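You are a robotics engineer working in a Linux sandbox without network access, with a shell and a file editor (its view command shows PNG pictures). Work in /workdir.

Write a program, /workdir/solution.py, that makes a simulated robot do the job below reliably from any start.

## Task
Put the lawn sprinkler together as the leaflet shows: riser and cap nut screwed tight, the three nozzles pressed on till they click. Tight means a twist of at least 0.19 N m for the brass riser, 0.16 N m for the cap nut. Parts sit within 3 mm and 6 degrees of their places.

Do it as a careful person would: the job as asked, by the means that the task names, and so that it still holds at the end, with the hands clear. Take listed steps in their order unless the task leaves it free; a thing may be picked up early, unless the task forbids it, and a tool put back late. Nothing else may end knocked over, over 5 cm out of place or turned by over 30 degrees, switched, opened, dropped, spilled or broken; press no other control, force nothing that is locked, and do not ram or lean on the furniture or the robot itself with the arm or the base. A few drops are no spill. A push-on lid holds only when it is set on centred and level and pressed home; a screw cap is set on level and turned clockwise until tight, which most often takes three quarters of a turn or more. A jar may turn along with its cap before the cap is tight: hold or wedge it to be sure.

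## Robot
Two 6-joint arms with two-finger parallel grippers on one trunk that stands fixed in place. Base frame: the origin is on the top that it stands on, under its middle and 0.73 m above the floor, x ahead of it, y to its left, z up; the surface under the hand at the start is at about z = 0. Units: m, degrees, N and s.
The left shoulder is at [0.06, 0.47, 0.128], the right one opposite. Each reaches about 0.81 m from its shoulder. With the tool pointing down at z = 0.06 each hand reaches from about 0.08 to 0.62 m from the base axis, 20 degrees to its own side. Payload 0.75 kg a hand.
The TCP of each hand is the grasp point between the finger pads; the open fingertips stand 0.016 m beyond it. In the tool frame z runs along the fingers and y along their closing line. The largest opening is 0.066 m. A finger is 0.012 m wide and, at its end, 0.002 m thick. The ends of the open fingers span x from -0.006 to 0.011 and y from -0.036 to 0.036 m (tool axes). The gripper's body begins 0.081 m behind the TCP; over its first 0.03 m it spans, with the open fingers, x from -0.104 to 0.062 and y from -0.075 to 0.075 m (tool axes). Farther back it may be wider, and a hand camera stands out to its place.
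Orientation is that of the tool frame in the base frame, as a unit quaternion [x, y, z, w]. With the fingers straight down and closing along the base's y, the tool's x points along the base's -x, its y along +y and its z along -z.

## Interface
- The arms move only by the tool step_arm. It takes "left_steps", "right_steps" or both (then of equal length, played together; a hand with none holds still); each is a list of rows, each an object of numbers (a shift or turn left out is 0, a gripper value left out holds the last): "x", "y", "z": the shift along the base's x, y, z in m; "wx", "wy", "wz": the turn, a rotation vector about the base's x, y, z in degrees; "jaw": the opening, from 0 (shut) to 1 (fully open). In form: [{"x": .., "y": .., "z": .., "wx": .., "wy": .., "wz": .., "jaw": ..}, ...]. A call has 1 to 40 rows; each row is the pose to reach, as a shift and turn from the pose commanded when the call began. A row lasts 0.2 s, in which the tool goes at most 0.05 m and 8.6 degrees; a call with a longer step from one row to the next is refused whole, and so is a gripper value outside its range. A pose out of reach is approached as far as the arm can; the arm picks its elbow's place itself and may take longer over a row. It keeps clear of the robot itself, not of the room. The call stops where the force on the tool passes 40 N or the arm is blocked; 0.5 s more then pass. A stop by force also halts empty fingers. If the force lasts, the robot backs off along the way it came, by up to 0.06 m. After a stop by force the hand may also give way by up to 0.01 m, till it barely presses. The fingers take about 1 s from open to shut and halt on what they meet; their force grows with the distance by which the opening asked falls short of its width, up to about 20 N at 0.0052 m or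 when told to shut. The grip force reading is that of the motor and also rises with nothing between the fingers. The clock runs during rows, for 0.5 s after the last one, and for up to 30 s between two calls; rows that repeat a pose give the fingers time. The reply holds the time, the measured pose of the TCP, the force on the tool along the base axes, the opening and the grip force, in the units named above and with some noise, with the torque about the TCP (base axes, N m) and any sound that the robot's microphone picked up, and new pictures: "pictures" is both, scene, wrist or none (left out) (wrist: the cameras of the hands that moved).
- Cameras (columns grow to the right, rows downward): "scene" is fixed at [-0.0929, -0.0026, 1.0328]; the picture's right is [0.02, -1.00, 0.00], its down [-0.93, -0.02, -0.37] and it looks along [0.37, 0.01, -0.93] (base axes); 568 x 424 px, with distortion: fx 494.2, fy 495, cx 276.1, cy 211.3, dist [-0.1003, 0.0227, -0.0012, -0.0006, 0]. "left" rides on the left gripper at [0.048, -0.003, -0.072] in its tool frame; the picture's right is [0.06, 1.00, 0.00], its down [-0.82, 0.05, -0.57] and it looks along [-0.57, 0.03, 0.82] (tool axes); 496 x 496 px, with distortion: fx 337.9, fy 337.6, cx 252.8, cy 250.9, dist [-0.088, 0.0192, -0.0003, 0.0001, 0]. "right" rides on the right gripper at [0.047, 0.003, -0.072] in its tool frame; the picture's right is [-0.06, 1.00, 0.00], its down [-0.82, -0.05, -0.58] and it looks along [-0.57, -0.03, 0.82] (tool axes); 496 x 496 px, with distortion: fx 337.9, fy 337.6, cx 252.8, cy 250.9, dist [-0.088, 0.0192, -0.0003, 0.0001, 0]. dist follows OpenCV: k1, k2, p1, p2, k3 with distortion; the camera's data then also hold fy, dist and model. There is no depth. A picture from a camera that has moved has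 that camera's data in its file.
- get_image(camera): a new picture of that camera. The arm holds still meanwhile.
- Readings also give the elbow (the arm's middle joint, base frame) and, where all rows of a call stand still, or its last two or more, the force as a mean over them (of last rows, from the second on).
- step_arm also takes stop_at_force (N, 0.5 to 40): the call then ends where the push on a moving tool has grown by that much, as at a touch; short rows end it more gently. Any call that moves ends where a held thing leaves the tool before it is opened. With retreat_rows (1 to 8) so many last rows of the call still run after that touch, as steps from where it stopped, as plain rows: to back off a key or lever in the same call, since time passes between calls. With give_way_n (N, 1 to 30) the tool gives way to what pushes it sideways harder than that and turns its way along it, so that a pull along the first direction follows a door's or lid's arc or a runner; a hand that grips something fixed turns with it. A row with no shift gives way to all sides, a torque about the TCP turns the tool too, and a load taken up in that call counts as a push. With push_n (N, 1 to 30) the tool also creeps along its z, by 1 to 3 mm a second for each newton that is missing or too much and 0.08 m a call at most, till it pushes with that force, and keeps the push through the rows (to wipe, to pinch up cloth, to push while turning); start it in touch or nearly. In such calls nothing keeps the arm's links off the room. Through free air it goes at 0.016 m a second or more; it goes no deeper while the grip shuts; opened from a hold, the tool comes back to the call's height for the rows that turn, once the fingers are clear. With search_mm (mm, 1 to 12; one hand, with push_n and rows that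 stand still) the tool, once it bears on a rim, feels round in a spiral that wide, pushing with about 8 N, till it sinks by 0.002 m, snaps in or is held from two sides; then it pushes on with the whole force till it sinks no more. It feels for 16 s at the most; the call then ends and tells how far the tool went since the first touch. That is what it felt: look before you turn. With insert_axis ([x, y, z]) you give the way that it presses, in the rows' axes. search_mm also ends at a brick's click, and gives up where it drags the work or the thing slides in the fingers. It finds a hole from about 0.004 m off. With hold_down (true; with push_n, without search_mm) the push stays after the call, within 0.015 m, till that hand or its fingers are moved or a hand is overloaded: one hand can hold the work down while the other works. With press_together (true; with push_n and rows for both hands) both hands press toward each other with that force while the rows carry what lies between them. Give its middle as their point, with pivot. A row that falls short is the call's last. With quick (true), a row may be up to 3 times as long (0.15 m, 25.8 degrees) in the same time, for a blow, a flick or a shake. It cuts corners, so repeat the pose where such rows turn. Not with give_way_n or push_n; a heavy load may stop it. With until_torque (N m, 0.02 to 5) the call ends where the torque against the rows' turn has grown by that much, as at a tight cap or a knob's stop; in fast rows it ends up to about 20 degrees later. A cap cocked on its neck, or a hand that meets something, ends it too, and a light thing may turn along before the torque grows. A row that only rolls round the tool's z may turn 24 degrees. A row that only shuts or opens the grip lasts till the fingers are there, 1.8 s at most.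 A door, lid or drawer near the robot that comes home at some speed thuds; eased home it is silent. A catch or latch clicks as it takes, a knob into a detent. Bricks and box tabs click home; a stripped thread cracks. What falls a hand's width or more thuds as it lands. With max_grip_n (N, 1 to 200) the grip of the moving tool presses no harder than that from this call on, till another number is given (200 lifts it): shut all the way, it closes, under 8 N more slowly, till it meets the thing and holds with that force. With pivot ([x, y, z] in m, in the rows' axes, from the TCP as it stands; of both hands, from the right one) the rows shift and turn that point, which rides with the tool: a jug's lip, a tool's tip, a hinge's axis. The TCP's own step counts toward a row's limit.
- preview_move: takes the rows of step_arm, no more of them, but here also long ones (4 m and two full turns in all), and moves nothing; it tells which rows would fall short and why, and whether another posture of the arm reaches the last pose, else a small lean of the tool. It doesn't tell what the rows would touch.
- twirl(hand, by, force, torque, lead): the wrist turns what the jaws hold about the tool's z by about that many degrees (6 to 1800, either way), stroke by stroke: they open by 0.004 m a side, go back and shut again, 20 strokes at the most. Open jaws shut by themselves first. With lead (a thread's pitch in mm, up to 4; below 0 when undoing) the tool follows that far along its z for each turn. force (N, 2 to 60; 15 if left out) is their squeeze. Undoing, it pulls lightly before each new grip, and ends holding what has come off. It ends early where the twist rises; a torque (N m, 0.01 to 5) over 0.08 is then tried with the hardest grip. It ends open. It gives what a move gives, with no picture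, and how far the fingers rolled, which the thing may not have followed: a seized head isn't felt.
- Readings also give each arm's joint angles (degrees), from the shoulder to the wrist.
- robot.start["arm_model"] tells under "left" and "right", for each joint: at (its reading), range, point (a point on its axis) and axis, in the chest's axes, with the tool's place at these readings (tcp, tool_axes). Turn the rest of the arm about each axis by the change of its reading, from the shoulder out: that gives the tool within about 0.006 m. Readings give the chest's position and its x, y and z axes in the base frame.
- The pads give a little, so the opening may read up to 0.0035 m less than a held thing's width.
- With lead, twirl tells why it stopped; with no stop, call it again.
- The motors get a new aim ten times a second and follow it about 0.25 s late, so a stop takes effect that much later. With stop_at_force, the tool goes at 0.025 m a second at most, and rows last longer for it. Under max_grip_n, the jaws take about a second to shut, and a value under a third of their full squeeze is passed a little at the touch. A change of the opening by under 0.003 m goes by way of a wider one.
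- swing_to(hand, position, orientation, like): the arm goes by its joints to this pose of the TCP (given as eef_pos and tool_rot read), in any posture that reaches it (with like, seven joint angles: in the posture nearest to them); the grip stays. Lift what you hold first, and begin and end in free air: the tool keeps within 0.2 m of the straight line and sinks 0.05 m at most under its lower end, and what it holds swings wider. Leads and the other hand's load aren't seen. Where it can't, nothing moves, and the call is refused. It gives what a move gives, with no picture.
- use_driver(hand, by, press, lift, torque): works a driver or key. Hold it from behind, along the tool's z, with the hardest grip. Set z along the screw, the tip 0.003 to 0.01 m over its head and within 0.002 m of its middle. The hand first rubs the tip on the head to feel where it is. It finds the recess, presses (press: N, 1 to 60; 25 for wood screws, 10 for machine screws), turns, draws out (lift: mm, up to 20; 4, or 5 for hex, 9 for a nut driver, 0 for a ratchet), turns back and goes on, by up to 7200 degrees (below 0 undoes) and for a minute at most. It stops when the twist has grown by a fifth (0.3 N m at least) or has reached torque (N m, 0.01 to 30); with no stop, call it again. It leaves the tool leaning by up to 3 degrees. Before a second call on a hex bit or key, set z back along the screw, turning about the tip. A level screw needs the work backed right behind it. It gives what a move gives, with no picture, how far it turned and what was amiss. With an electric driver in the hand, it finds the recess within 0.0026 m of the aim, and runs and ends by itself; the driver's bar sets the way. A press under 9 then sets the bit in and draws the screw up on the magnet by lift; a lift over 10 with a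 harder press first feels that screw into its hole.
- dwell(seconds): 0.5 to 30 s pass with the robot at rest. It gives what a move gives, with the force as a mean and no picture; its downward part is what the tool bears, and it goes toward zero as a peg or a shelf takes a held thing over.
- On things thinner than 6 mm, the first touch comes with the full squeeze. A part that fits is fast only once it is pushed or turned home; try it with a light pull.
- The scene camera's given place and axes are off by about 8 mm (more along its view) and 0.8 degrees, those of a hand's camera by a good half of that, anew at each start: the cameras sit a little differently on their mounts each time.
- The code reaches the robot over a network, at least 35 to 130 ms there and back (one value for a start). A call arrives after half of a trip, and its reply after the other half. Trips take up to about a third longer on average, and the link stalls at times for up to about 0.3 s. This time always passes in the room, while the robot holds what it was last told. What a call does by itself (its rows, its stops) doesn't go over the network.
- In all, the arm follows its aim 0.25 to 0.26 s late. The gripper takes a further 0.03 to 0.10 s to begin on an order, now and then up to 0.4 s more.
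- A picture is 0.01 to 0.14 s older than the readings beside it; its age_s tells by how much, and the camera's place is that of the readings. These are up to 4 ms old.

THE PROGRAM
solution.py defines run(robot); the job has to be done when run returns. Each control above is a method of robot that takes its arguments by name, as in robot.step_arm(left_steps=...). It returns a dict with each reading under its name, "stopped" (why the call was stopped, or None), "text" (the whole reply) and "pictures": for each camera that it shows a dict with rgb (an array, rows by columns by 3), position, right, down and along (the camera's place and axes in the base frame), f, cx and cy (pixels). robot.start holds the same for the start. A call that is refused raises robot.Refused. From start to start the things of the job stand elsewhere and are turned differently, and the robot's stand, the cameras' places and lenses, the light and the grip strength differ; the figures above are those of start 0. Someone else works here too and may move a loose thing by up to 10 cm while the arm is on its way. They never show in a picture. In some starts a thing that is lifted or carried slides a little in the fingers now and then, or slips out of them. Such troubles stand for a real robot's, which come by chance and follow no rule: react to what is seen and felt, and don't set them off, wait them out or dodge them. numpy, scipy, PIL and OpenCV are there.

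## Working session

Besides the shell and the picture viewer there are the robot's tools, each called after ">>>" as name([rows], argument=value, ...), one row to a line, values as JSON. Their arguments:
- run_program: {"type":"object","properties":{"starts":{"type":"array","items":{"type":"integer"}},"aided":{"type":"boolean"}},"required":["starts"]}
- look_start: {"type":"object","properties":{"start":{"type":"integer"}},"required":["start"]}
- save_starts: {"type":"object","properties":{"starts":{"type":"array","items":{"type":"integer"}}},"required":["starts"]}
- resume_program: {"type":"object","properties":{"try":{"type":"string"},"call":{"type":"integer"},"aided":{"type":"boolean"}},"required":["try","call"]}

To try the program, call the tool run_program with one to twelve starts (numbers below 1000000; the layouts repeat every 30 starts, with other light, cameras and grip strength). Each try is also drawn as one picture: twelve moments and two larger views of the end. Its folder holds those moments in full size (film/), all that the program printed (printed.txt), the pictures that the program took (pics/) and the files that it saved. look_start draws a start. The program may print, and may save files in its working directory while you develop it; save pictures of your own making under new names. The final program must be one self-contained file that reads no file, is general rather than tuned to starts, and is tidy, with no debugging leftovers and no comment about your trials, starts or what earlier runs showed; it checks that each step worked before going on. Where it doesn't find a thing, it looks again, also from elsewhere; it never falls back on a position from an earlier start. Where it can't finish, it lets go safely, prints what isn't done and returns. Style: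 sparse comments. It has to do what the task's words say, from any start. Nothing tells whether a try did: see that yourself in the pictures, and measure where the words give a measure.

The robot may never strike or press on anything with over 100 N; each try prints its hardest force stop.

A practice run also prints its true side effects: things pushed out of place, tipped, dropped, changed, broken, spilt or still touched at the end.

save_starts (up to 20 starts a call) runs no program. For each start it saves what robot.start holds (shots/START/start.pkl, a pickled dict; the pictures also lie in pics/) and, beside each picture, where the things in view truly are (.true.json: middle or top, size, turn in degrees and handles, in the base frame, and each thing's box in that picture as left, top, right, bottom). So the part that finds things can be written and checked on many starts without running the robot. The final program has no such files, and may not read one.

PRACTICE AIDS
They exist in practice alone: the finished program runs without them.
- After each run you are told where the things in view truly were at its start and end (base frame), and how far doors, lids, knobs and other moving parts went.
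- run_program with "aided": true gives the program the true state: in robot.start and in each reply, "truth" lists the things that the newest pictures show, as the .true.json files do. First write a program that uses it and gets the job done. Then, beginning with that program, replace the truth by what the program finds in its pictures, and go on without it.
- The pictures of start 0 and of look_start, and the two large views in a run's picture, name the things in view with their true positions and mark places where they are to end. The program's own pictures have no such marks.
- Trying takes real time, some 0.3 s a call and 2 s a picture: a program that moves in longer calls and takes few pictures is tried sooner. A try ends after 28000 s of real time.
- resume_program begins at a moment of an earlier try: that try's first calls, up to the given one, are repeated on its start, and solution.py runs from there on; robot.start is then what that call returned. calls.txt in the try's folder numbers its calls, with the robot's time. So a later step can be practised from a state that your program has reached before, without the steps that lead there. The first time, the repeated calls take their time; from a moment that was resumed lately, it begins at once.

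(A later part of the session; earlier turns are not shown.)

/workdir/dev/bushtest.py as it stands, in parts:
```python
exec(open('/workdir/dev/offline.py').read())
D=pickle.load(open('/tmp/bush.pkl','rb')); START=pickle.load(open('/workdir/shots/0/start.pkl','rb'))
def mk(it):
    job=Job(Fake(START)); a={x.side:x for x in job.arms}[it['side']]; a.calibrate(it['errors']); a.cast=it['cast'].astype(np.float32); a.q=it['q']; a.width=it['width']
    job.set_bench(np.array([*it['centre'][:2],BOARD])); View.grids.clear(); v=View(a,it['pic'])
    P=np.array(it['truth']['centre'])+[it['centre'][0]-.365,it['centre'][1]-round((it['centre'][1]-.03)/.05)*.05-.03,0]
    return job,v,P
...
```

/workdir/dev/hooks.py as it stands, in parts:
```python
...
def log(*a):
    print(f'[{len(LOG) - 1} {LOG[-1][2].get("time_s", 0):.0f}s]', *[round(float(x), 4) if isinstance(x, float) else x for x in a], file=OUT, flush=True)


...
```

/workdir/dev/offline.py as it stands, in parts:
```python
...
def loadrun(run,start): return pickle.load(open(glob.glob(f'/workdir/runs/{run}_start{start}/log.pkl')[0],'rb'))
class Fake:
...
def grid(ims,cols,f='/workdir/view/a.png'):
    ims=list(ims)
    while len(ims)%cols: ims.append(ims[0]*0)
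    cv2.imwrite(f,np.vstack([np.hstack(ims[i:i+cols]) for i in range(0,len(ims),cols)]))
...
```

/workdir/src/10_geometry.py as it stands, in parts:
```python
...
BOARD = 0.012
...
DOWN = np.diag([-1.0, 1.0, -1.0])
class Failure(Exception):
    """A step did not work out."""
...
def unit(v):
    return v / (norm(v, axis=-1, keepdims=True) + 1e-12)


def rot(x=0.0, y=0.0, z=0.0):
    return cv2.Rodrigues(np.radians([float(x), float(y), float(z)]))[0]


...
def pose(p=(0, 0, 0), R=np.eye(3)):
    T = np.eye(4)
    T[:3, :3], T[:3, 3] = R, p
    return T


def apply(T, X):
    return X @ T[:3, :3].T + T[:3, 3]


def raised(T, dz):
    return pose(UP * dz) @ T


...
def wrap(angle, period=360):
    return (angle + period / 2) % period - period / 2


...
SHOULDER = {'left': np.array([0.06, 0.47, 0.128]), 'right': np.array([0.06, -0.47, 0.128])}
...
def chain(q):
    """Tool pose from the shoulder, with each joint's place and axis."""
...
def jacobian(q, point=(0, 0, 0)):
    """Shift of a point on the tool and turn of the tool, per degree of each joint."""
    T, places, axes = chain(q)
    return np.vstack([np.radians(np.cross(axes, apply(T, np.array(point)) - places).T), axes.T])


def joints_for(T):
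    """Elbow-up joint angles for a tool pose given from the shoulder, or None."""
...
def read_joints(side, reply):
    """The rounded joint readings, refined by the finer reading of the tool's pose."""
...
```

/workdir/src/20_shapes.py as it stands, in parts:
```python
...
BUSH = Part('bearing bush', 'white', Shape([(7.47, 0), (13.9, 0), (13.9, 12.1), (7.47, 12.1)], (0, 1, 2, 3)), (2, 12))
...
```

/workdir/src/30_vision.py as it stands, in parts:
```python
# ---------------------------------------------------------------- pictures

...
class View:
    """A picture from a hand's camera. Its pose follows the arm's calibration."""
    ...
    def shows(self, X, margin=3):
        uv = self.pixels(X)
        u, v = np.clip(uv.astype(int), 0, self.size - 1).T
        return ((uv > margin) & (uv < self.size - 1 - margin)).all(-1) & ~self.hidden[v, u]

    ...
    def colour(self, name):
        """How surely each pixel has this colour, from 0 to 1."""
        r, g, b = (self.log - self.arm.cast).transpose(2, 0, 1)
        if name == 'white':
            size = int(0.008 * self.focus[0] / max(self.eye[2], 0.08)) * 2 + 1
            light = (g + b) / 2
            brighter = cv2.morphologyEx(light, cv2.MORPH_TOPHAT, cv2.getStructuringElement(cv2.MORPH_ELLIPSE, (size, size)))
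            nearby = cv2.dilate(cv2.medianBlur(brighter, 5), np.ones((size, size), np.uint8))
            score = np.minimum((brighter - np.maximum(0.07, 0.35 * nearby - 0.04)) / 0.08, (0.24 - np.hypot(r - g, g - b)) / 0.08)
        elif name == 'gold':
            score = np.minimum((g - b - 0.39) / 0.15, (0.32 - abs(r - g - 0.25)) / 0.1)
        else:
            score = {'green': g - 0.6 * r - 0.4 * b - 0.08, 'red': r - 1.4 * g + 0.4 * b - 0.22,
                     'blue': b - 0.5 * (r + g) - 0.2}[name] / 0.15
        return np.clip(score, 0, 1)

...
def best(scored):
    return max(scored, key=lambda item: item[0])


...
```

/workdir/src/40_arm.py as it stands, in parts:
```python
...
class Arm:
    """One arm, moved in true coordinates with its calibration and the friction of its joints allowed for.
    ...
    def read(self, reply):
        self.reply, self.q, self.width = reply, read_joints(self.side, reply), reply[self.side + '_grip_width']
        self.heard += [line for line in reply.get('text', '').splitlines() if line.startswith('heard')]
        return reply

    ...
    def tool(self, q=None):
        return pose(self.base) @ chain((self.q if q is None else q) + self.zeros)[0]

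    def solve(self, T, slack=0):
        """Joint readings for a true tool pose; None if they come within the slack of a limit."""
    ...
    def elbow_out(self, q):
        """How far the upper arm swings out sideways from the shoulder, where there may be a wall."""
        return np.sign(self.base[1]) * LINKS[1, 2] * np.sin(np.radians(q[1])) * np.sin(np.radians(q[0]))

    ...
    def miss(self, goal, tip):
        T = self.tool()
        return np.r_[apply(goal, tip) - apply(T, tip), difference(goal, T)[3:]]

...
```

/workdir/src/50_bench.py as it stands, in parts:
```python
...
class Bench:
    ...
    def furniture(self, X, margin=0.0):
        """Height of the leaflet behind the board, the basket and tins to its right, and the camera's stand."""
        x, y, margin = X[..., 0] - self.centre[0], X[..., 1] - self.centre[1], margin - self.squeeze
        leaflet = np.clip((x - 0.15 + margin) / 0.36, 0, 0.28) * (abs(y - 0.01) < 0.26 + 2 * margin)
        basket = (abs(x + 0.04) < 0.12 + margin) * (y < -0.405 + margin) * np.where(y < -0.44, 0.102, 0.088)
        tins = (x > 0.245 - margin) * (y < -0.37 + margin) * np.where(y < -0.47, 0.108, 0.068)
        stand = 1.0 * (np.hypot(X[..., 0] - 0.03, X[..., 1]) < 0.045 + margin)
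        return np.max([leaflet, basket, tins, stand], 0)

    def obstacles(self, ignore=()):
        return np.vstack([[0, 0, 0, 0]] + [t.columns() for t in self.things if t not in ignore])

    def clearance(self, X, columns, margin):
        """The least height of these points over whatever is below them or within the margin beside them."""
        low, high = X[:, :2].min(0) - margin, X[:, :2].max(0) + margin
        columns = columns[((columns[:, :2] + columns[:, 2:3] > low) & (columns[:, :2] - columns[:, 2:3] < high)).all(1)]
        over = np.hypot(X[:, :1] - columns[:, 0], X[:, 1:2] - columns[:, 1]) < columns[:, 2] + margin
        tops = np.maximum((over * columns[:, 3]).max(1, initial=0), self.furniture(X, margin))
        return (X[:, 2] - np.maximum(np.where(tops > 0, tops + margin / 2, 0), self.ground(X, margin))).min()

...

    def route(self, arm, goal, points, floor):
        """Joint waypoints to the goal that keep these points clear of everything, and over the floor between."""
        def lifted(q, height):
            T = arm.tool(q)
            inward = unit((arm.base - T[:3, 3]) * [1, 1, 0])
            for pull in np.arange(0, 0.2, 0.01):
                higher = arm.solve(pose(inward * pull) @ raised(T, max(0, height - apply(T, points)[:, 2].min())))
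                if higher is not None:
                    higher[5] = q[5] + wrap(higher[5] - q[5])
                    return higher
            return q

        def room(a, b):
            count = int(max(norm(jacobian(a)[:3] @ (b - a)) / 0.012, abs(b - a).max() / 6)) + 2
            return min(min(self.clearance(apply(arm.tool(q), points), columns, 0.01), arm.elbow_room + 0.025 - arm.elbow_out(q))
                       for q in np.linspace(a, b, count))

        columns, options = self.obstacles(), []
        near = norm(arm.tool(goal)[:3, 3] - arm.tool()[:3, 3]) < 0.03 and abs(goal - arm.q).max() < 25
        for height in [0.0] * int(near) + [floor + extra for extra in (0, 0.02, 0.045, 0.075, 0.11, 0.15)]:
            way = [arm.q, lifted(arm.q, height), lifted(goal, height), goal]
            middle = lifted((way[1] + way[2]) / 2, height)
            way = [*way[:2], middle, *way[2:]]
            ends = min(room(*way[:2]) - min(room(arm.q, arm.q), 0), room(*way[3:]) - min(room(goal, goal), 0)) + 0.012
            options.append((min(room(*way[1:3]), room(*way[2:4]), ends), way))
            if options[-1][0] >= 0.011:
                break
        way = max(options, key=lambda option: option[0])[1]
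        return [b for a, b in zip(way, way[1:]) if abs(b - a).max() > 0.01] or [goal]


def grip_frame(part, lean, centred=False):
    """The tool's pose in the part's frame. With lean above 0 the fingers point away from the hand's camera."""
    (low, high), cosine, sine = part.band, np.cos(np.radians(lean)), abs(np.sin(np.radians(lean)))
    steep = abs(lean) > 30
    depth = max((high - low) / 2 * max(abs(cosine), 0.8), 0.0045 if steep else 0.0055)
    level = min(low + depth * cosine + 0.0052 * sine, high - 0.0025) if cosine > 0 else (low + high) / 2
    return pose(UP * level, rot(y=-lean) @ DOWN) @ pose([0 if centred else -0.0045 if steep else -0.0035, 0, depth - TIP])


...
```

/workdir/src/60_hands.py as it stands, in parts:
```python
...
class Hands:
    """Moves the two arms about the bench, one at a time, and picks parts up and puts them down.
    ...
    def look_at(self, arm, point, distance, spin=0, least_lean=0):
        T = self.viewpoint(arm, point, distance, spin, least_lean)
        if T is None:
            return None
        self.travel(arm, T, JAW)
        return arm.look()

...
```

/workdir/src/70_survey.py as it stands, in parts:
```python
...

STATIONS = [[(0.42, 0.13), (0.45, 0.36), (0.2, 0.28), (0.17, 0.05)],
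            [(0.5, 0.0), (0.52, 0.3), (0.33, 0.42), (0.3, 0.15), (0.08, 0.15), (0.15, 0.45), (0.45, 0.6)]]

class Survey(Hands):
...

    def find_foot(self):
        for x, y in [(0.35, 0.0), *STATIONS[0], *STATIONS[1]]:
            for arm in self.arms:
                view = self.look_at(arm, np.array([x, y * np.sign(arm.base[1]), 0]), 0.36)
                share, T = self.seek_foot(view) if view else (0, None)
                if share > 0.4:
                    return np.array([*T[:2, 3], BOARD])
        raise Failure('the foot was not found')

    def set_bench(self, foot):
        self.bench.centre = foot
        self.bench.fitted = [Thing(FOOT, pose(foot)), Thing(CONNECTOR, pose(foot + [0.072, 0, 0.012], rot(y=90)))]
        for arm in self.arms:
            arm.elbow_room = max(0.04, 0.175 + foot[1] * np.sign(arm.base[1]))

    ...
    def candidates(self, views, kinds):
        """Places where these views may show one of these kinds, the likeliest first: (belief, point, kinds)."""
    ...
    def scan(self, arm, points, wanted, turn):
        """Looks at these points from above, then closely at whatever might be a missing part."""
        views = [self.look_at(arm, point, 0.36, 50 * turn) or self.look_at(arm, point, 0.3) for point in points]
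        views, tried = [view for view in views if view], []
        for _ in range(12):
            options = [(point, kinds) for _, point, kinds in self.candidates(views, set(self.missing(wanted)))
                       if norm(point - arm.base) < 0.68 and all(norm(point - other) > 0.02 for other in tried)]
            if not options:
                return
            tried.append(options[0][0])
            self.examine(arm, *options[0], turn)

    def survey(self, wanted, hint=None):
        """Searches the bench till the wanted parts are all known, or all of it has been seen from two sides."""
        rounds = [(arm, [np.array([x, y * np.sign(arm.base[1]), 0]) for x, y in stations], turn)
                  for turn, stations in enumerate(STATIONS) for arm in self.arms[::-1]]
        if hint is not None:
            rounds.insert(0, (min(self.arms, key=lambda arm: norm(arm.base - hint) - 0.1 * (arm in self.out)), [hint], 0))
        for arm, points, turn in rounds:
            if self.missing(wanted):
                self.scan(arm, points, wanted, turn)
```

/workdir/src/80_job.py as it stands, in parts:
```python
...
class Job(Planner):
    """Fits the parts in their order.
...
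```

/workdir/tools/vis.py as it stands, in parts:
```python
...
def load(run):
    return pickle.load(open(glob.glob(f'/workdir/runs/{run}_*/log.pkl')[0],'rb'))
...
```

```bash
cd /workdir; cat > /tmp/b3.py <<'E'
__name__='x'
exec(open('/workdir/dev/bushtest.py').read())
old=View.colour
def variant(w,lim,th,rel):
    def colour(self,name):
        if name!='white': return old(self,name)
        r, g, b = (self.log - self.arm.cast).transpose(2, 0, 1)
        size = int(0.008 * self.focus[0] / max(self.eye[2], 0.08)) * 2 + 1
        light = w[0]*r+w[1]*g+w[2]*b
        brighter = cv2.morphologyEx(light, cv2.MORPH_TOPHAT, cv2.getStructuringElement(cv2.MORPH_ELLIPSE, (size, size)))
        nearby = cv2.dilate(cv2.medianBlur(brighter, 5), np.ones((size, size), np.uint8))
        score = np.minimum((brighter - np.maximum(th, rel * nearby - 0.04)) / 0.08, (lim - np.hypot(r - g, g - b)) / 0.08)
        return np.clip(score,0,1)
    return colour
M=[mk(it) for it in D]
for w,lim,th,rel in [((0,.5,.5),.24,.07,.35),((0,.5,.5),.33,.07,.35),((1,0,0),.33,.07,.35),((1,0,0),.30,.07,.35),((.5,.5,0),.33,.07,.35),((1,0,0),.33,.09,.35),((1,0,0),.33,.07,.45),((1,0,0),.36,.07,.35)]:
    View.colour=variant(w,lim,th,rel); miss=[]; false=0; beat=0
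    for k,(job,v,P) in enumerate(M):
        c=job.candidates([v],{BUSH}); hit=[g for g in c if norm(g[1][:2]-P[:2])<0.02]; false+=len(c)-len(hit)
        if not hit or hit[0][0]<0.5: miss.append((k,round(hit[0][0],1) if hit else 0))
        if hit: beat+=sum(g[0]>hit[0][0] for g in c)
    print(w,lim,th,rel,'false',false,'beat',beat,'miss',[k for k,s in miss if not s],'weak',[k for k,s in miss if s],flush=True)
E
python3 /tmp/b3.py
```

```text
(0, 0.5, 0.5) 0.24 0.07 0.35 false 245 beat 44 miss [102, 103, 104, 105, 106, 107, 108, 109, 110, 111, 112, 113, 133, 134, 135, 156, 177, 178, 179, 180, 181, 182, 183, 184, 185, 186] weak [17, 18, 19, 56, 63, 64, 88, 90, 93]
(0, 0.5, 0.5) 0.33 0.07 0.35 false 283 beat 55 miss [102, 133, 134, 135] weak [17, 18, 19, 56, 63, 64, 88, 90, 93, 103, 104, 106, 111]
(1, 0, 0) 0.33 0.07 0.35 false 219 beat 35 miss [17, 70, 90, 102, 103, 133, 134, 135, 186] weak [18, 19, 55, 56, 63, 64, 88, 93, 94, 104, 106, 108, 111]
(1, 0, 0) 0.3 0.07 0.35 false 211 beat 33 miss [17, 70, 90, 102, 103, 111, 133, 134, 135, 156, 177, 186] weak [18, 19, 55, 56, 63, 64, 88, 93, 94, 104, 106, 108, 179, 181, 182]
(0.5, 0.5, 0) 0.33 0.07 0.35 false 250 beat 44 miss [70, 90, 102, 103, 115, 133, 134, 135, 186] weak [17, 18, 19, 55, 56, 63, 64, 88, 93, 94, 104, 106, 108, 111]
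(1, 0, 0) 0.33 0.09 0.35 false 212 beat 31 miss [17, 70, 90, 102, 103, 133, 134, 135, 186] weak [18, 19, 55, 56, 63, 64, 88, 93, 94, 104, 106, 108, 111]
(1, 0, 0) 0.33 0.07 0.45 false 190 beat 22 miss [10, 17, 19, 88, 90, 93, 94, 102, 103, 133, 134, 135] weak [18, 52, 53, 54, 55, 56, 63, 64, 87, 104, 106, 108, 111, 189, 194]
(1, 0, 0) 0.36 0.07 0.35 false 248 beat 38 miss [17, 70, 90, 102, 103, 133, 134, 135, 186] weak [18, 19, 55, 56, 63, 64, 88, 93, 94, 104, 106, 108, 111]
```

```bash
cd /workdir; cp -r src /tmp/src_026; python3 - <<'E'
import re
def sub(f,a,b):
    s=open(f).read(); assert s.count(a)==1,(f,a,s.count(a)); open(f,'w').write(s.replace(a,b))
sub('src/30_vision.py','(0.24 - np.hypot(r - g, g - b))','(0.34 - np.hypot(r - g, g - b))')
sub('src/50_bench.py','''the basket and tins to its right, and the camera's stand."""''','''the basket and tins to its right, the camera's stand and the walls."""''')
sub('src/50_bench.py','''        stand = 1.0 * (np.hypot(X[..., 0] - 0.03, X[..., 1]) < 0.045 + margin)
        return np.max([leaflet, basket, tins, stand], 0)''','''        stand = np.hypot(X[..., 0] - 0.03, X[..., 1]) < 0.045 + margin
        walls = (abs(y) > 0.715 - margin) | (x > 0.34 - margin)
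        return np.max([leaflet, basket, tins, stand, walls], 0)''')
s=open('src/50_bench.py').read()
a=s.index('    def route('); b=s.index('def grip_frame')
s=s[:a]+'''    def route(self, arm, goal, points, floor):
        """Joint waypoints to the goal that keep these points clear of everything, and over the floor between."""
        def lifted(q, height):
            T = arm.tool(q)
            inward = unit((arm.base - T[:3, 3]) * [1, 1, 0])
            for pull in sorted(np.arange(-20, 21) * 0.01, key=abs):
                higher = arm.solve(pose(inward * pull) @ raised(T, max(0, height - apply(T, points)[:, 2].min())))
                if higher is not None:
                    higher[5] = q[5] + wrap(higher[5] - q[5])
                    return higher
            return q

        def room(a, b):
            count = int(max(norm(jacobian(a)[:3] @ (b - a)) / 0.012, abs(b - a).max() / 6)) + 2
            return min(min(self.clearance(apply(arm.tool(q), points), columns, 0.01),
                           5 * (arm.elbow_room + 0.02 - arm.elbow_out(q))) for q in np.linspace(a, b, count))

        columns, options = self.obstacles(), []
        at_start, at_goal = min(room(arm.q, arm.q), 0), min(room(goal, goal), 0)
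        near = norm(arm.tool(goal)[:3, 3] - arm.tool()[:3, 3]) < 0.03 and abs(goal - arm.q).max() < 25
        for height in [0.0] * int(near) + [floor + extra for extra in (0, 0.02, 0.045, 0.075, 0.11, 0.15)]:
            first, last = lifted(arm.q, height), lifted(goal, height)
            over = [lifted(q, height) for q in np.linspace(first, last, 3 + int(abs(last - first)[:3].max() / 20))]
            ends = min(room(arm.q, first) - at_start, room(last, goal) - at_goal) + 0.012
            options.append((min(ends, *map(room, over, over[1:])), [arm.q, *over, goal]))
            if options[-1][0] >= 0.011:
                break
        least, way = best(options)
        if least < min(at_start, at_goal) - 0.04:
            raise Failure('the arm has no clear way')
        return [b for a, b in zip(way, way[1:]) if abs(b - a).max() > 0.01] or [goal]


'''+s[b:]
open('src/50_bench.py','w').write(s)

sub('src/70_survey.py','''STATIONS = [[(0.42, 0.13), (0.45, 0.36), (0.2, 0.28), (0.17, 0.05)],
            [(0.5, 0.0), (0.52, 0.3), (0.33, 0.42), (0.3, 0.15), (0.08, 0.15), (0.15, 0.45), (0.45, 0.6)]]''',
'''# Places to look at, in two rounds: ahead of the foot, and from it towards the arm that looks.
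STATIONS = [[(0.06, 0.14), (0.13, 0.35), (-0.12, 0.33), (-0.18, 0.07)],
            [(0.13, 0.0), (0.17, 0.25), (0.16, 0.45), (0.0, 0.34), (-0.06, 0.16), (-0.27, 0.16), (-0.2, 0.4)]]''')
sub('src/70_survey.py','''    def find_foot(self):
        for x, y in [(0.35, 0.0), *STATIONS[0], *STATIONS[1]]:
            for arm in self.arms:
                view = self.look_at(arm, np.array([x, y * np.sign(arm.base[1]), 0]), 0.36)
''','''    def glance(self, arm, station, turn=0):
        """A view of a place from afar, from whichever side the arm can give it; or None."""
        for distance in (0.36, 0.3):
            for spin in (0, -50, 50, -110, 110):
                view = self.look_at(arm, station, distance, wrap(spin + 50 * turn, 260))
                if view:
                    return view
        return None

    def stations(self, arm, places):
        return [(self.bench.centre + [x, y * np.sign(arm.base[1]), 0]) * [1, 1, 0] for x, y in places]

    def find_foot(self):
        for place in [(0, 0), *STATIONS[0]]:
            for arm in self.arms:
                view = self.glance(arm, *self.stations(arm, [place]))
''')
sub('src/70_survey.py','''        views = [self.look_at(arm, point, 0.36, 50 * turn) or self.look_at(arm, point, 0.3) for point in points]
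        views, tried = [view for view in views if view], []
''','''        views, tried = [view for view in (self.glance(arm, point, turn) for point in points) if view], []
''')
sub('src/70_survey.py','''        rounds = [(arm, [np.array([x, y * np.sign(arm.base[1]), 0]) for x, y in stations], turn)
                  for turn, stations in enumerate(STATIONS) for arm in self.arms[::-1]]
''','''        rounds = [(arm, self.stations(arm, places), turn) for turn, places in enumerate(STATIONS) for arm in self.arms[::-1]]
''')
E
cat > dev/cover.py <<'E'
exec(open('/workdir/dev/offline.py').read())
L=loadrun('026',334); PIC={c:L[0][2]['pictures'][c] for c in SHOULDER}
Hands.log=staticmethod(lambda *a:None)
ims=[]
for rnd in (0,1):
  for yf in (-0.07,-0.02,0.03,0.08,0.13):
    job=Job(Fake(L[0][2])); job.set_bench(np.array([0.365,yf,BOARD])); worst=[1]
    for a in job.arms: a.q=a.solve(pose(SHOULDER[a.side] + [0.24, 0, 0.14], DOWN), -15); a.synchronised=True
    def play(self,way,width=None,learning=1):
        for q in way:
            for p in np.linspace(self.q,q,12): worst.append(self.elbow_room+.025-self.elbow_out(p))
            self.q=q
    Arm.play=play; Arm.look=lambda self: View(self,PIC[self.side])
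    xs=np.arange(0.05,0.65,0.005); ys=np.arange(-0.55,0.55,0.005)
    G=np.array([[x,y+yf,0.02] for x in xs[::-1] for y in ys[::-1]]); n=np.zeros(len(G)); txt=''
    for arm in job.arms[::-1]:
        for p in job.stations(arm,STATIONS[rnd]):
            try: v=job.glance(arm,p,rnd)
            except Failure as e: txt+=' FAIL'; continue
            txt+=' %s'%('-' if v is None else '%.0f'%arm.q[5])
            if v is None: continue
            ok=norm(G-v.eye,axis=1)<0.52
            for d in ((.018,0,0),(-.018,0,0),(0,.018,0),(0,-.018,0)): ok&=v.shows(G+d)&((G-v.eye)@v.camera[:3,2]>0.05)
            for f in np.linspace(0.02,0.4,14):
                B=G+(v.eye-G)*f; ok&=B[:,2]>job.bench.furniture(B,-0.004)
            n+=ok*(norm(G-arm.base,axis=1)<0.68)
    print(rnd,yf,txt,'elbow %.3f'%min(worst))
    im=np.array([[0,0,255],[0,200,255],[0,200,0],[200,100,0]],np.uint8)[np.minimum(n,3).astype(int)]; im[job.bench.furniture(G)>0.02]=60; im=im.reshape(len(xs),len(ys),3)
    im=cv2.resize(im,None,fx=2,fy=2,interpolation=cv2.INTER_NEAREST); f=lambda x,y:(int((0.55-y)/0.0025),int((0.65-x)/0.0025))
    cv2.rectangle(im,f(.505,.35),f(.225,-.35),(255,255,255)); cv2.rectangle(im,f(.57,.4),f(.11,-.45),(0,0,0)); cv2.putText(im,f'{rnd} {yf}',(3,13),0,0.5,(255,255,255),1); ims.append(im)
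grid(ims,3)
E
python3 dev/cover.py
```

```text
0 -0.07  -0 -0 -1 -1 0 0 64 0 elbow 0.067
0 -0.02  -0 -0 -1 -1 0 0 1 0 elbow 0.071
0 0.03  -0 -0 -1 -0 0 0 1 0 elbow 0.060
0 0.08  -0 -0 -63 -0 0 0 1 1 elbow 0.058
0 0.13  -0 -0 -118 -0 0 0 1 1 elbow 0.023
1 -0.07  -57 -57 -58 -62 -61 -66 -93 -56 -56 -57 -60 -58 -60 FAIL elbow 0.071
1 -0.02  -57 -57 -58 -61 -60 -63 -88 -56 -56 -57 -60 -58 -61 91 elbow 0.067
1 0.03  -56 -57 -58 -61 -59 -61 -79 -56 -57 -57 -61 -59 -63 -153 elbow 0.030
1 0.08  -56 -57 -58 -60 -58 -59 -92 -57 -57 -57 -62 -60 -66 -93 elbow 0.025
1 0.13  -57 -57 -57 -59 -57 -60 -113 -56 -57 -57 -62 -62 -72 -86 elbow -0.001
```

View /workdir/view/a.png

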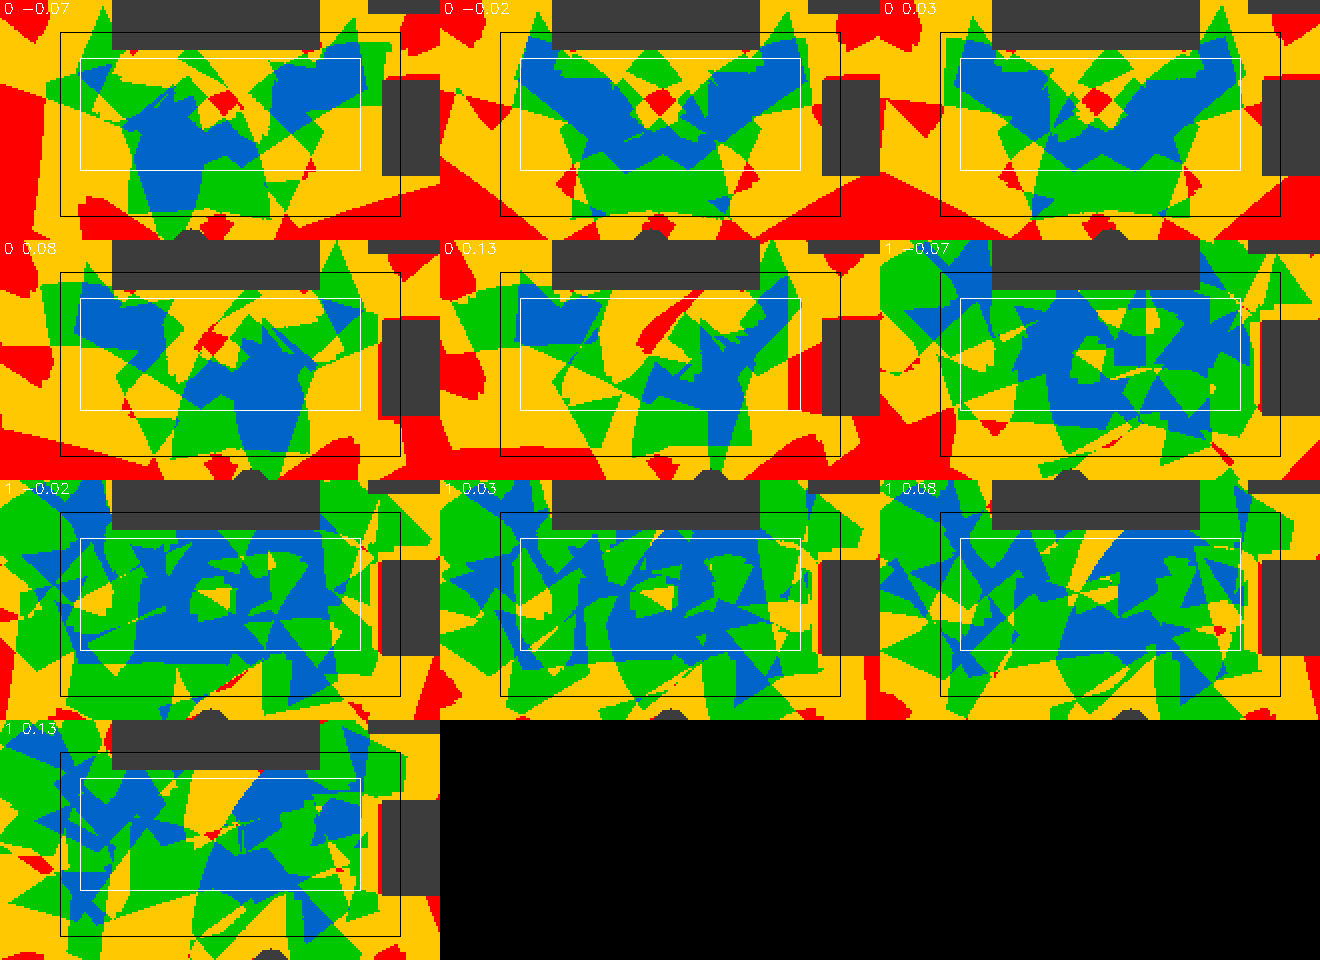

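```bash
cd /workdir; cat > /tmp/el.py <<'E'
exec(open('/workdir/dev/offline.py').read())
np.set_printoptions(precision=3)
L=loadrun('026',339); a=Arm(Fake(L[0][2]),'right')
for i,(n,kw,r) in enumerate(L):
    if r.get('stopped') and i<110:
        T0=chain(read_joints('right',L[i-1][2]))[0]; out=[]
        for row in kw['right_steps']:
            T=pose(T0[:3,3]+[row[k] for k in 'xyz'],rot(row['wx'],row['wy'],row['wz'])@T0[:3,:3]); q=joints_for(T); out.append(a.elbow_out(q))
        print(i,r['stopped'][:20],np.array(out), a.elbow_out(read_joints('right',r)))
# largest elbow offsets that passed without a stop
for s in (334,338,339,344,350):
    L=loadrun('026',s); m=0
    for i,(n,kw,r) in enumerate(L):
        if n=='step_arm' and 'right_steps' in kw and not r.get('stopped'):
            T0=chain(read_joints('right',L[i-1][2]))[0]
            for row in kw['right_steps']:
                T=pose(T0[:3,3]+[row[k] for k in 'xyz'],rot(row['wx'],row['wy'],row['wz'])@T0[:3,:3]); q=joints_for(T)
                if q is not None and a.elbow_out(q)>m: m=a.elbow_out(q); at=(i,q)
    print(s,m,at)
E
python3 /tmp/el.py
```

```text
29 stopped in row 7 (ri [-0.029 -0.027 -0.015  0.011  0.035  0.054  0.068  0.075  0.076  0.071  0.06   0.044  0.023 -0.002  0.006] 0.03728069532091012
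45 stopped in row 8 (ri [-0.064 -0.064 -0.025  0.006  0.033  0.057  0.076  0.088  0.094  0.092  0.084  0.069  0.049  0.037  0.025  0.011 -0.003  0.005] 0.024383062506525298
61 stopped in row 7 (ri [-0.039 -0.038 -0.014  0.014  0.039  0.058  0.071  0.079  0.079  0.073  0.061  0.044  0.022 -0.004  0.004] 0.039294113728959766
77 stopped in row 8 (ri [-0.031 -0.025 -0.017  0.011  0.036  0.055  0.067  0.072  0.07   0.06   0.045  0.024  0.011 -0.002] 0.04694258006489799
92 stopped in row 8 (ri [-0.026 -0.021 -0.013  0.014  0.037  0.055  0.067  0.072  0.069  0.06   0.044  0.023  0.011 -0.002] 0.04518116468975056
107 stopped in row 7 (ri [-0.063 -0.063 -0.017  0.011  0.036  0.056  0.072  0.084  0.089  0.089  0.084  0.074  0.059  0.041  0.02  -0.004  0.004] 0.03183460206029962
108 stopped in row 1 (ri [0.05] 0.02966758065900677
334 0.04102187611183274 (89, array([ 57.992,  -9.28 , 119.515,   2.407,  70.263,  61.686]))
338 0.03506083350146168 (341, array([ 36.451, -11.344,  93.702,   1.24 ,  97.038,  -4.532]))
339 0.21314847559651198 (153, array([ 48.733, -70.954, 136.035,   3.878,  93.006,  -4.439]))
344 0.05895361453919646 (181, array([ 21.899, -31.795, 106.348,  11.004, 106.917, -85.534]))
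350 0.04496846214366041 (33, array([ 60.865,  -9.881, 119.855,   3.533,  69.253,  66.349]))
```

```bash
cd /workdir; python3 - <<'E'
import pickle
L=pickle.load(open('/workdir/runs/026_start339/log.pkl','rb'))
for i in (28,29,30,31,45,46,106,107,108,109,110):
    r=L[i][2]; print(i,L[i][0],r['right_joint angles'],r['right_elbow'],r['right_eef_pos'],r['right_ft_force'],[l for l in r['text'].split('\n') if l.startswith('stop')])
E
ls runs/026_start339 runs/026_start339/film; grep -n "blocked" runs/0[01]*/*.txt runs/02[0-5]*/out.txt 2>/dev/null | cut -c1-220 | head
```

```text
28 step_arm [-5.3, -71.2, 0.0, 136.0, 21.8, 103.4, -52.1] [-0.2037, -0.4449, 0.2809] [0.1079, -0.402, 0.226] [3.0, 0.2, 3.8] []
29 step_arm [9.5, -49.1, 0.0, 112.7, 18.1, 108.2, -39.4] [-0.125, -0.5009, 0.3689] [0.1541, -0.3946, 0.3132] [2.1, 1.8, 4.1] ['stops so far: 1', 'stopped in row 7 (right hand): the arm was blocked; the commanded pose is now the measured one']
30 step_arm [5.4, -49.4, 0.0, 112.7, 19.1, 110.0, -42.6] [-0.1279, -0.488, 0.3679] [0.1514, -0.3995, 0.3141] [0.2, 2.4, 1.5] ['stops so far: 1']
31 step_arm [4.8, -49.5, 0.0, 112.8, 19.4, 110.1, -42.9] [-0.1291, -0.4861, 0.3681] [0.1514, -0.3994, 0.3143] [3.8, 2.0, 0.8] ['stops so far: 1']
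45 step_arm [5.9, -52.7, 0.0, 110.5, 9.7, 115.4, -30.4] [-0.141, -0.4911, 0.3568] [0.13, -0.4324, 0.3205] [0.5, 1.2, 1.4] ['stops so far: 2', 'stopped in row 8 (right hand): the arm was blocked (upper arm on something outside); the commanded pose is now the measured one']
46 step_arm [6.2, -52.8, 0.0, 110.5, 6.9, 114.1, -24.8] [-0.142, -0.492, 0.3569] [0.1358, -0.4397, 0.3204] [0.7, -13.6, -3.7] ['stops so far: 2']
106 step_arm [-14.4, -71.8, 0.0, 135.0, 23.7, 108.1, -59.1] [-0.198, -0.404, 0.278] [0.1026, -0.402, 0.2304] [2.8, -0.9, 3.6] ['stops so far: 5']
107 step_arm [7.7, -52.2, 0.0, 114.4, 19.2, 108.7, -40.3] [-0.139, -0.4969, 0.359] [0.1422, -0.3959, 0.311] [3.8, 0.1, 5.4] ['stops so far: 6', 'stopped in row 7 (right hand): the arm was blocked; the commanded pose is now the measured one']
108 step_arm [7.2, -52.3, 0.0, 114.4, 18.5, 106.9, -36.0] [-0.1388, -0.4949, 0.359] [0.1495, -0.3975, 0.3117] [2.8, 3.3, 1.4] ['stops so far: 7', 'stopped in row 1 (right hand): the arm was blocked (upper arm on something outside); the commanded pose is now the measured one']
109 step_arm [7.2, -52.3, 0.0, 114.4, 18.5, 106.9, -36.0] [-0.1388, -0.4949, 0.359] [0.1494, -0.3974, 0.3116] [2.0, 2.3, 1.0] ['stops so far: 7']
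110 step_arm [7.2, -52.3, 0.0, 114.4, 18.5, 106.9, -36.0] [-0.1388, -0.4949, 0.359] [0.1494, -0.3974, 0.3116] [1.9, 2.1, 1.3] ['stops so far: 7']
runs/026_start339:
calls.txt
film
film.png
log.pkl
notes.pkl
out.txt
pics
printed.txt
solution.py

runs/026_start339/film:
00_0s.png
01_17s.png
02_38s.png
03_61s.png
04_79s.png
05_97s.png
06_115s.png
07_138s.png
08_166s.png
09_211s.png
10_249s.png
11_283s.png
runs/021_start304/out.txt:10:[16]    text: the right upper arm leant on something, up to 139 N | hardest press of base, trunk or arm so far: 136 N | stops so far: 1 | stopped in row 7 (right hand): the arm was blocked (u
runs/021_start304/out.txt:29:<run_path>.Failure: the arm met something: stopped in row 7 (right hand): the arm was blocked (upper arm on something outside); the commanded pose is now the measured one
runs/021_start308/out.txt:10:[16]    text: the right upper arm leant on something, up to 63 N | hardest press of base, trunk or arm so far: 53 N | stops so far: 1 | stopped in row 7 (right hand): the arm was blocked (upp
runs/021_start308/out.txt:29:<run_path>.Failure: the arm met something: stopped in row 7 (right hand): the arm was blocked (upper arm on something outside); the commanded pose is now the measured one
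runs/021_start310/out.txt:10:[16]    text: the right upper arm leant on something, up to 63 N | hardest press of base, trunk or arm so far: 53 N | stops so far: 1 | stopped in row 7 (right hand): the arm was blocked (upp
runs/021_start310/out.txt:29:<run_path>.Failure: the arm met something: stopped in row 7 (right hand): the arm was blocked (upper arm on something outside); the commanded pose is now the measured one
runs/021_start314/out.txt:10:[16]    text: the right upper arm leant on something, up to 73 N | hardest press of base, trunk or arm so far: 71 N | stops so far: 1 | stopped in row 7 (right hand): the arm was blocked (upp
runs/021_start314/out.txt:29:<run_path>.Failure: the arm met something: stopped in row 7 (right hand): the arm was blocked (upper arm on something outside); the commanded pose is now the measured one
```

View /workdir/runs/026_start339/film.png

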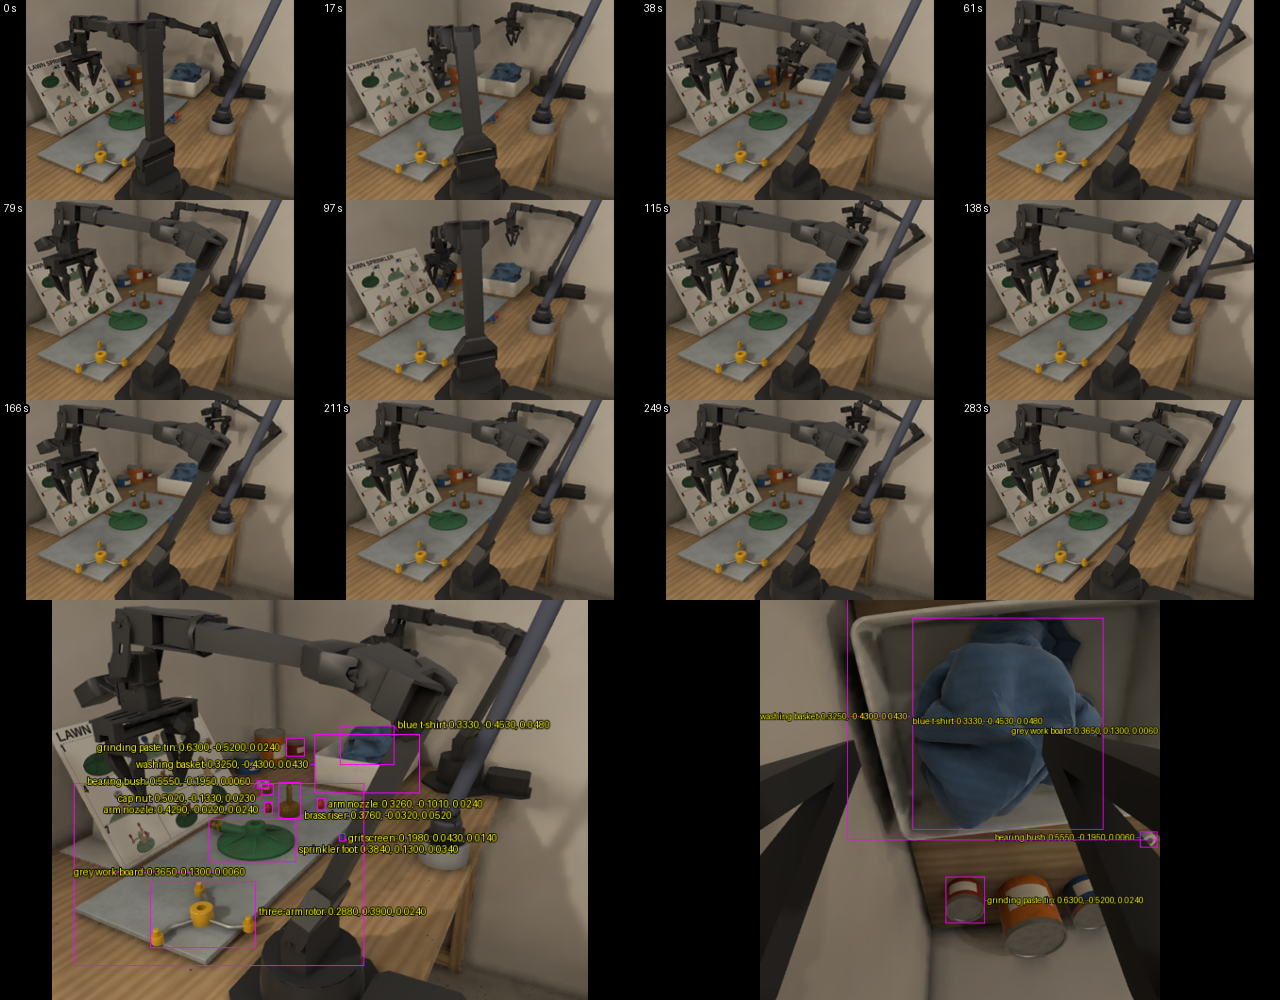

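```bash
cd /workdir; cat > /tmp/el2.py <<'E'
exec(open('/workdir/dev/offline.py').read())
np.set_printoptions(precision=3)
for d in ['021_start304','021_start308','021_start310','021_start314','026_start339','026_start344','026_start334','026_start338','026_start350']:
    L=pickle.load(open(f'runs/{d}/log.pkl','rb')); a=Arm(Fake(L[0][2]),'right')
    for i,(n,kw,r) in enumerate(L):
        t=[l for l in r.get('text','').split('\n') if 'leant' in l or 'blocked' in l]
        if t:
            q=read_joints('right',r); print(d,i,q[:3],'out %.3f'%a.elbow_out(q),[x[:75] for x in t])
    if d[:3]=='021':
        i=16; kw=L[i][1]; T0=chain(read_joints('right',L[i-1][2]))[0]
        for row in kw['right_steps'][:8]:
            T=pose(T0[:3,3]+[row[k] for k in 'xyz'],rot(row['wx'],row['wy'],row['wz'])@T0[:3,:3]); q=joints_for(T); print('     ',q[:3],'%.3f'%a.elbow_out(q))
E
python3 /tmp/el2.py; cat runs/026_start339/printed.txt | tail -20 | cut -c1-300
```

```text
021_start304 16 [ 33.895 -25.537 107.369] out 0.072 ['the right upper arm leant on something, up to 139 N', 'stopped in row 7 (right hand): the arm was blocked (upper arm on something ']
      [ 21.576 -14.684  96.979] 0.028
      [ 25.736 -18.189  99.713] 0.041
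      [ 29.895 -21.695 102.447] 0.055
      [ 34.055 -25.201 105.182] 0.072
      [ 39.6   -29.776 108.828] 0.095
      [ 45.146 -34.451 112.475] 0.120
      [ 50.692 -39.127 116.123] 0.146
021_start308 16 [ 35.693 -26.491 106.619] out 0.078 ['the right upper arm leant on something, up to 63 N', 'stopped in row 7 (right hand): the arm was blocked (upper arm on something ']
      [ 21.471 -13.576  96.438] 0.026
      [ 25.639 -17.179  99.263] 0.038
      [ 29.805 -20.782 102.085] 0.053
      [ 33.97  -24.383 104.904] 0.069
      [ 39.519 -29.085 108.657] 0.093
      [ 45.063 -33.885 112.408] 0.118
      [ 50.6   -38.685 116.154] 0.145
021_start310 16 [ 34.777 -26.719 107.698] out 0.077 ['the right upper arm leant on something, up to 63 N', 'stopped in row 7 (right hand): the arm was blocked (upper arm on something ']
      [ 20.688 -13.13   96.568] 0.024
      [ 24.779 -16.791  99.542] 0.036
      [ 28.861 -20.452 102.512] 0.051
      [ 32.932 -24.114 105.479] 0.067
      [ 38.34  -28.894 109.426] 0.090
      [ 43.715 -33.779 113.369] 0.115
      [ 49.046 -38.665 117.304] 0.142
021_start314 16 [ 34.371 -26.438 106.985] out 0.075 ['the right upper arm leant on something, up to 73 N', 'stopped in row 7 (right hand): the arm was blocked (upper arm on something ']
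      [ 21.235 -14.225  97.141] 0.027
      [ 25.372 -17.802  99.975] 0.039
      [ 29.506 -21.378 102.807] 0.054
      [ 33.636 -24.954 105.637] 0.070
      [ 39.135 -29.622 109.404] 0.094
      [ 44.625 -34.389 113.168] 0.119
      [ 50.099 -39.158 116.929] 0.145
026_start339 29 [  9.462 -49.107 112.759] out 0.037 ['the right upper arm leant on something, up to 30 N', 'stopped in row 7 (right hand): the arm was blocked; the commanded pose is n']
026_start339 45 [  5.865 -52.694 110.566] out 0.024 ['the right upper arm leant on something, up to 56 N', 'stopped in row 8 (right hand): the arm was blocked (upper arm on something ']
026_start339 46 [  6.185 -52.775 110.523] out 0.026 ['the right upper arm leant on something, up to 19 N']
026_start339 47 [  6.203 -52.769 110.487] out 0.026 ['the right upper arm leant on something, up to 22 N']
026_start339 48 [  6.171 -52.789 110.472] out 0.026 ['the right upper arm leant on something, up to 18 N']
026_start339 49 [  6.099 -50.468 102.505] out 0.025 ['the right upper arm leant on something, up to 22 N']
026_start339 50 [  6.019 -50.42  102.475] out 0.024 ['the right upper arm leant on something, up to 5 N']
026_start339 61 [ 10.205 -47.671 111.585] out 0.039 ['the right upper arm leant on something, up to 20 N', 'stopped in row 7 (right hand): the arm was blocked; the commanded pose is n']
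026_start339 62 [  5.683 -47.873 111.563] out 0.022 ['the right upper arm leant on something, up to 7 N']
026_start339 77 [ 13.395 -42.487 108.532] out 0.047 ['the right upper arm leant on something, up to 20 N', 'stopped in row 8 (right hand): the arm was blocked; the commanded pose is n']
026_start339 92 [ 12.602 -43.651 108.422] out 0.045 ['the right upper arm leant on something, up to 12 N', 'stopped in row 8 (right hand): the arm was blocked; the commanded pose is n']
026_start339 107 [  7.714 -52.24  114.405] out 0.032 ['the right upper arm leant on something, up to 16 N', 'stopped in row 7 (right hand): the arm was blocked; the commanded pose is n']
026_start339 108 [  7.185 -52.253 114.39 ] out 0.030 ['the right upper arm leant on something, up to 43 N', 'stopped in row 1 (right hand): the arm was blocked (upper arm on something ']
026_start339 111 [  3.661 -49.423 104.784] out 0.015 ['the right upper arm leant on something, up to 7 N']
026_start339 123 [  9.718 -48.432 112.009] out 0.038 ['the right upper arm leant on something, up to 29 N', 'stopped in row 7 (right hand): the arm was blocked (upper arm on something ']
026_start339 139 [ 10.964 -46.295 110.373] out 0.041 ['the right upper arm leant on something, up to 29 N', 'stopped in row 8 (right hand): the arm was blocked; the commanded pose is n']
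026_start339 140 [  5.174 -46.733 110.371] out 0.020 ['the right upper arm leant on something, up to 8 N']
026_start339 155 [ 10.473 -46.305 110.479] out 0.039 ['the right upper arm leant on something, up to 18 N', 'stopped in row 7 (right hand): the arm was blocked (upper arm on something ']
Setback with the grit screen: the arm was stopped in row 7 (right hand): the arm was blocked; the commanded pose is now the measured one
Setback with the grit screen: the arm was stopped in row 8 (right hand): the arm was blocked (upper arm on something outside); the commanded pose is now the measured one
Setback with the grit screen: the arm was stopped in row 7 (right hand): the arm was blocked; the commanded pose is now the measured one
Setback with the grit screen: the arm was stopped in row 8 (right hand): the arm was blocked; the commanded pose is now the measured one
Setback with the grit screen: the arm was stopped in row 8 (right hand): the arm was blocked; the commanded pose is now the measured one
Setback with the grit screen: the arm was stopped in row 7 (right hand): the arm was blocked; the commanded pose is now the measured one
Setback with the grit screen: the arm was stopped in row 7 (right hand): the arm was blocked (upper arm on something outside); the commanded pose is now the measured one
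Setback with the grit screen: the arm was stopped in row 8 (right hand): the arm was blocked; the commanded pose is now the measured one
Setback with the grit screen: the arm was stopped in row 7 (right hand): the arm was blocked (upper arm on something outside); the commanded pose is now the measured one
Stopped: the grit screen could not be fitted
Not fitted: grit screen, brass riser, bearing bush, rotor, cap nut, nozzle, nozzle, nozzle
calls 158 real 188 cpu 5
```

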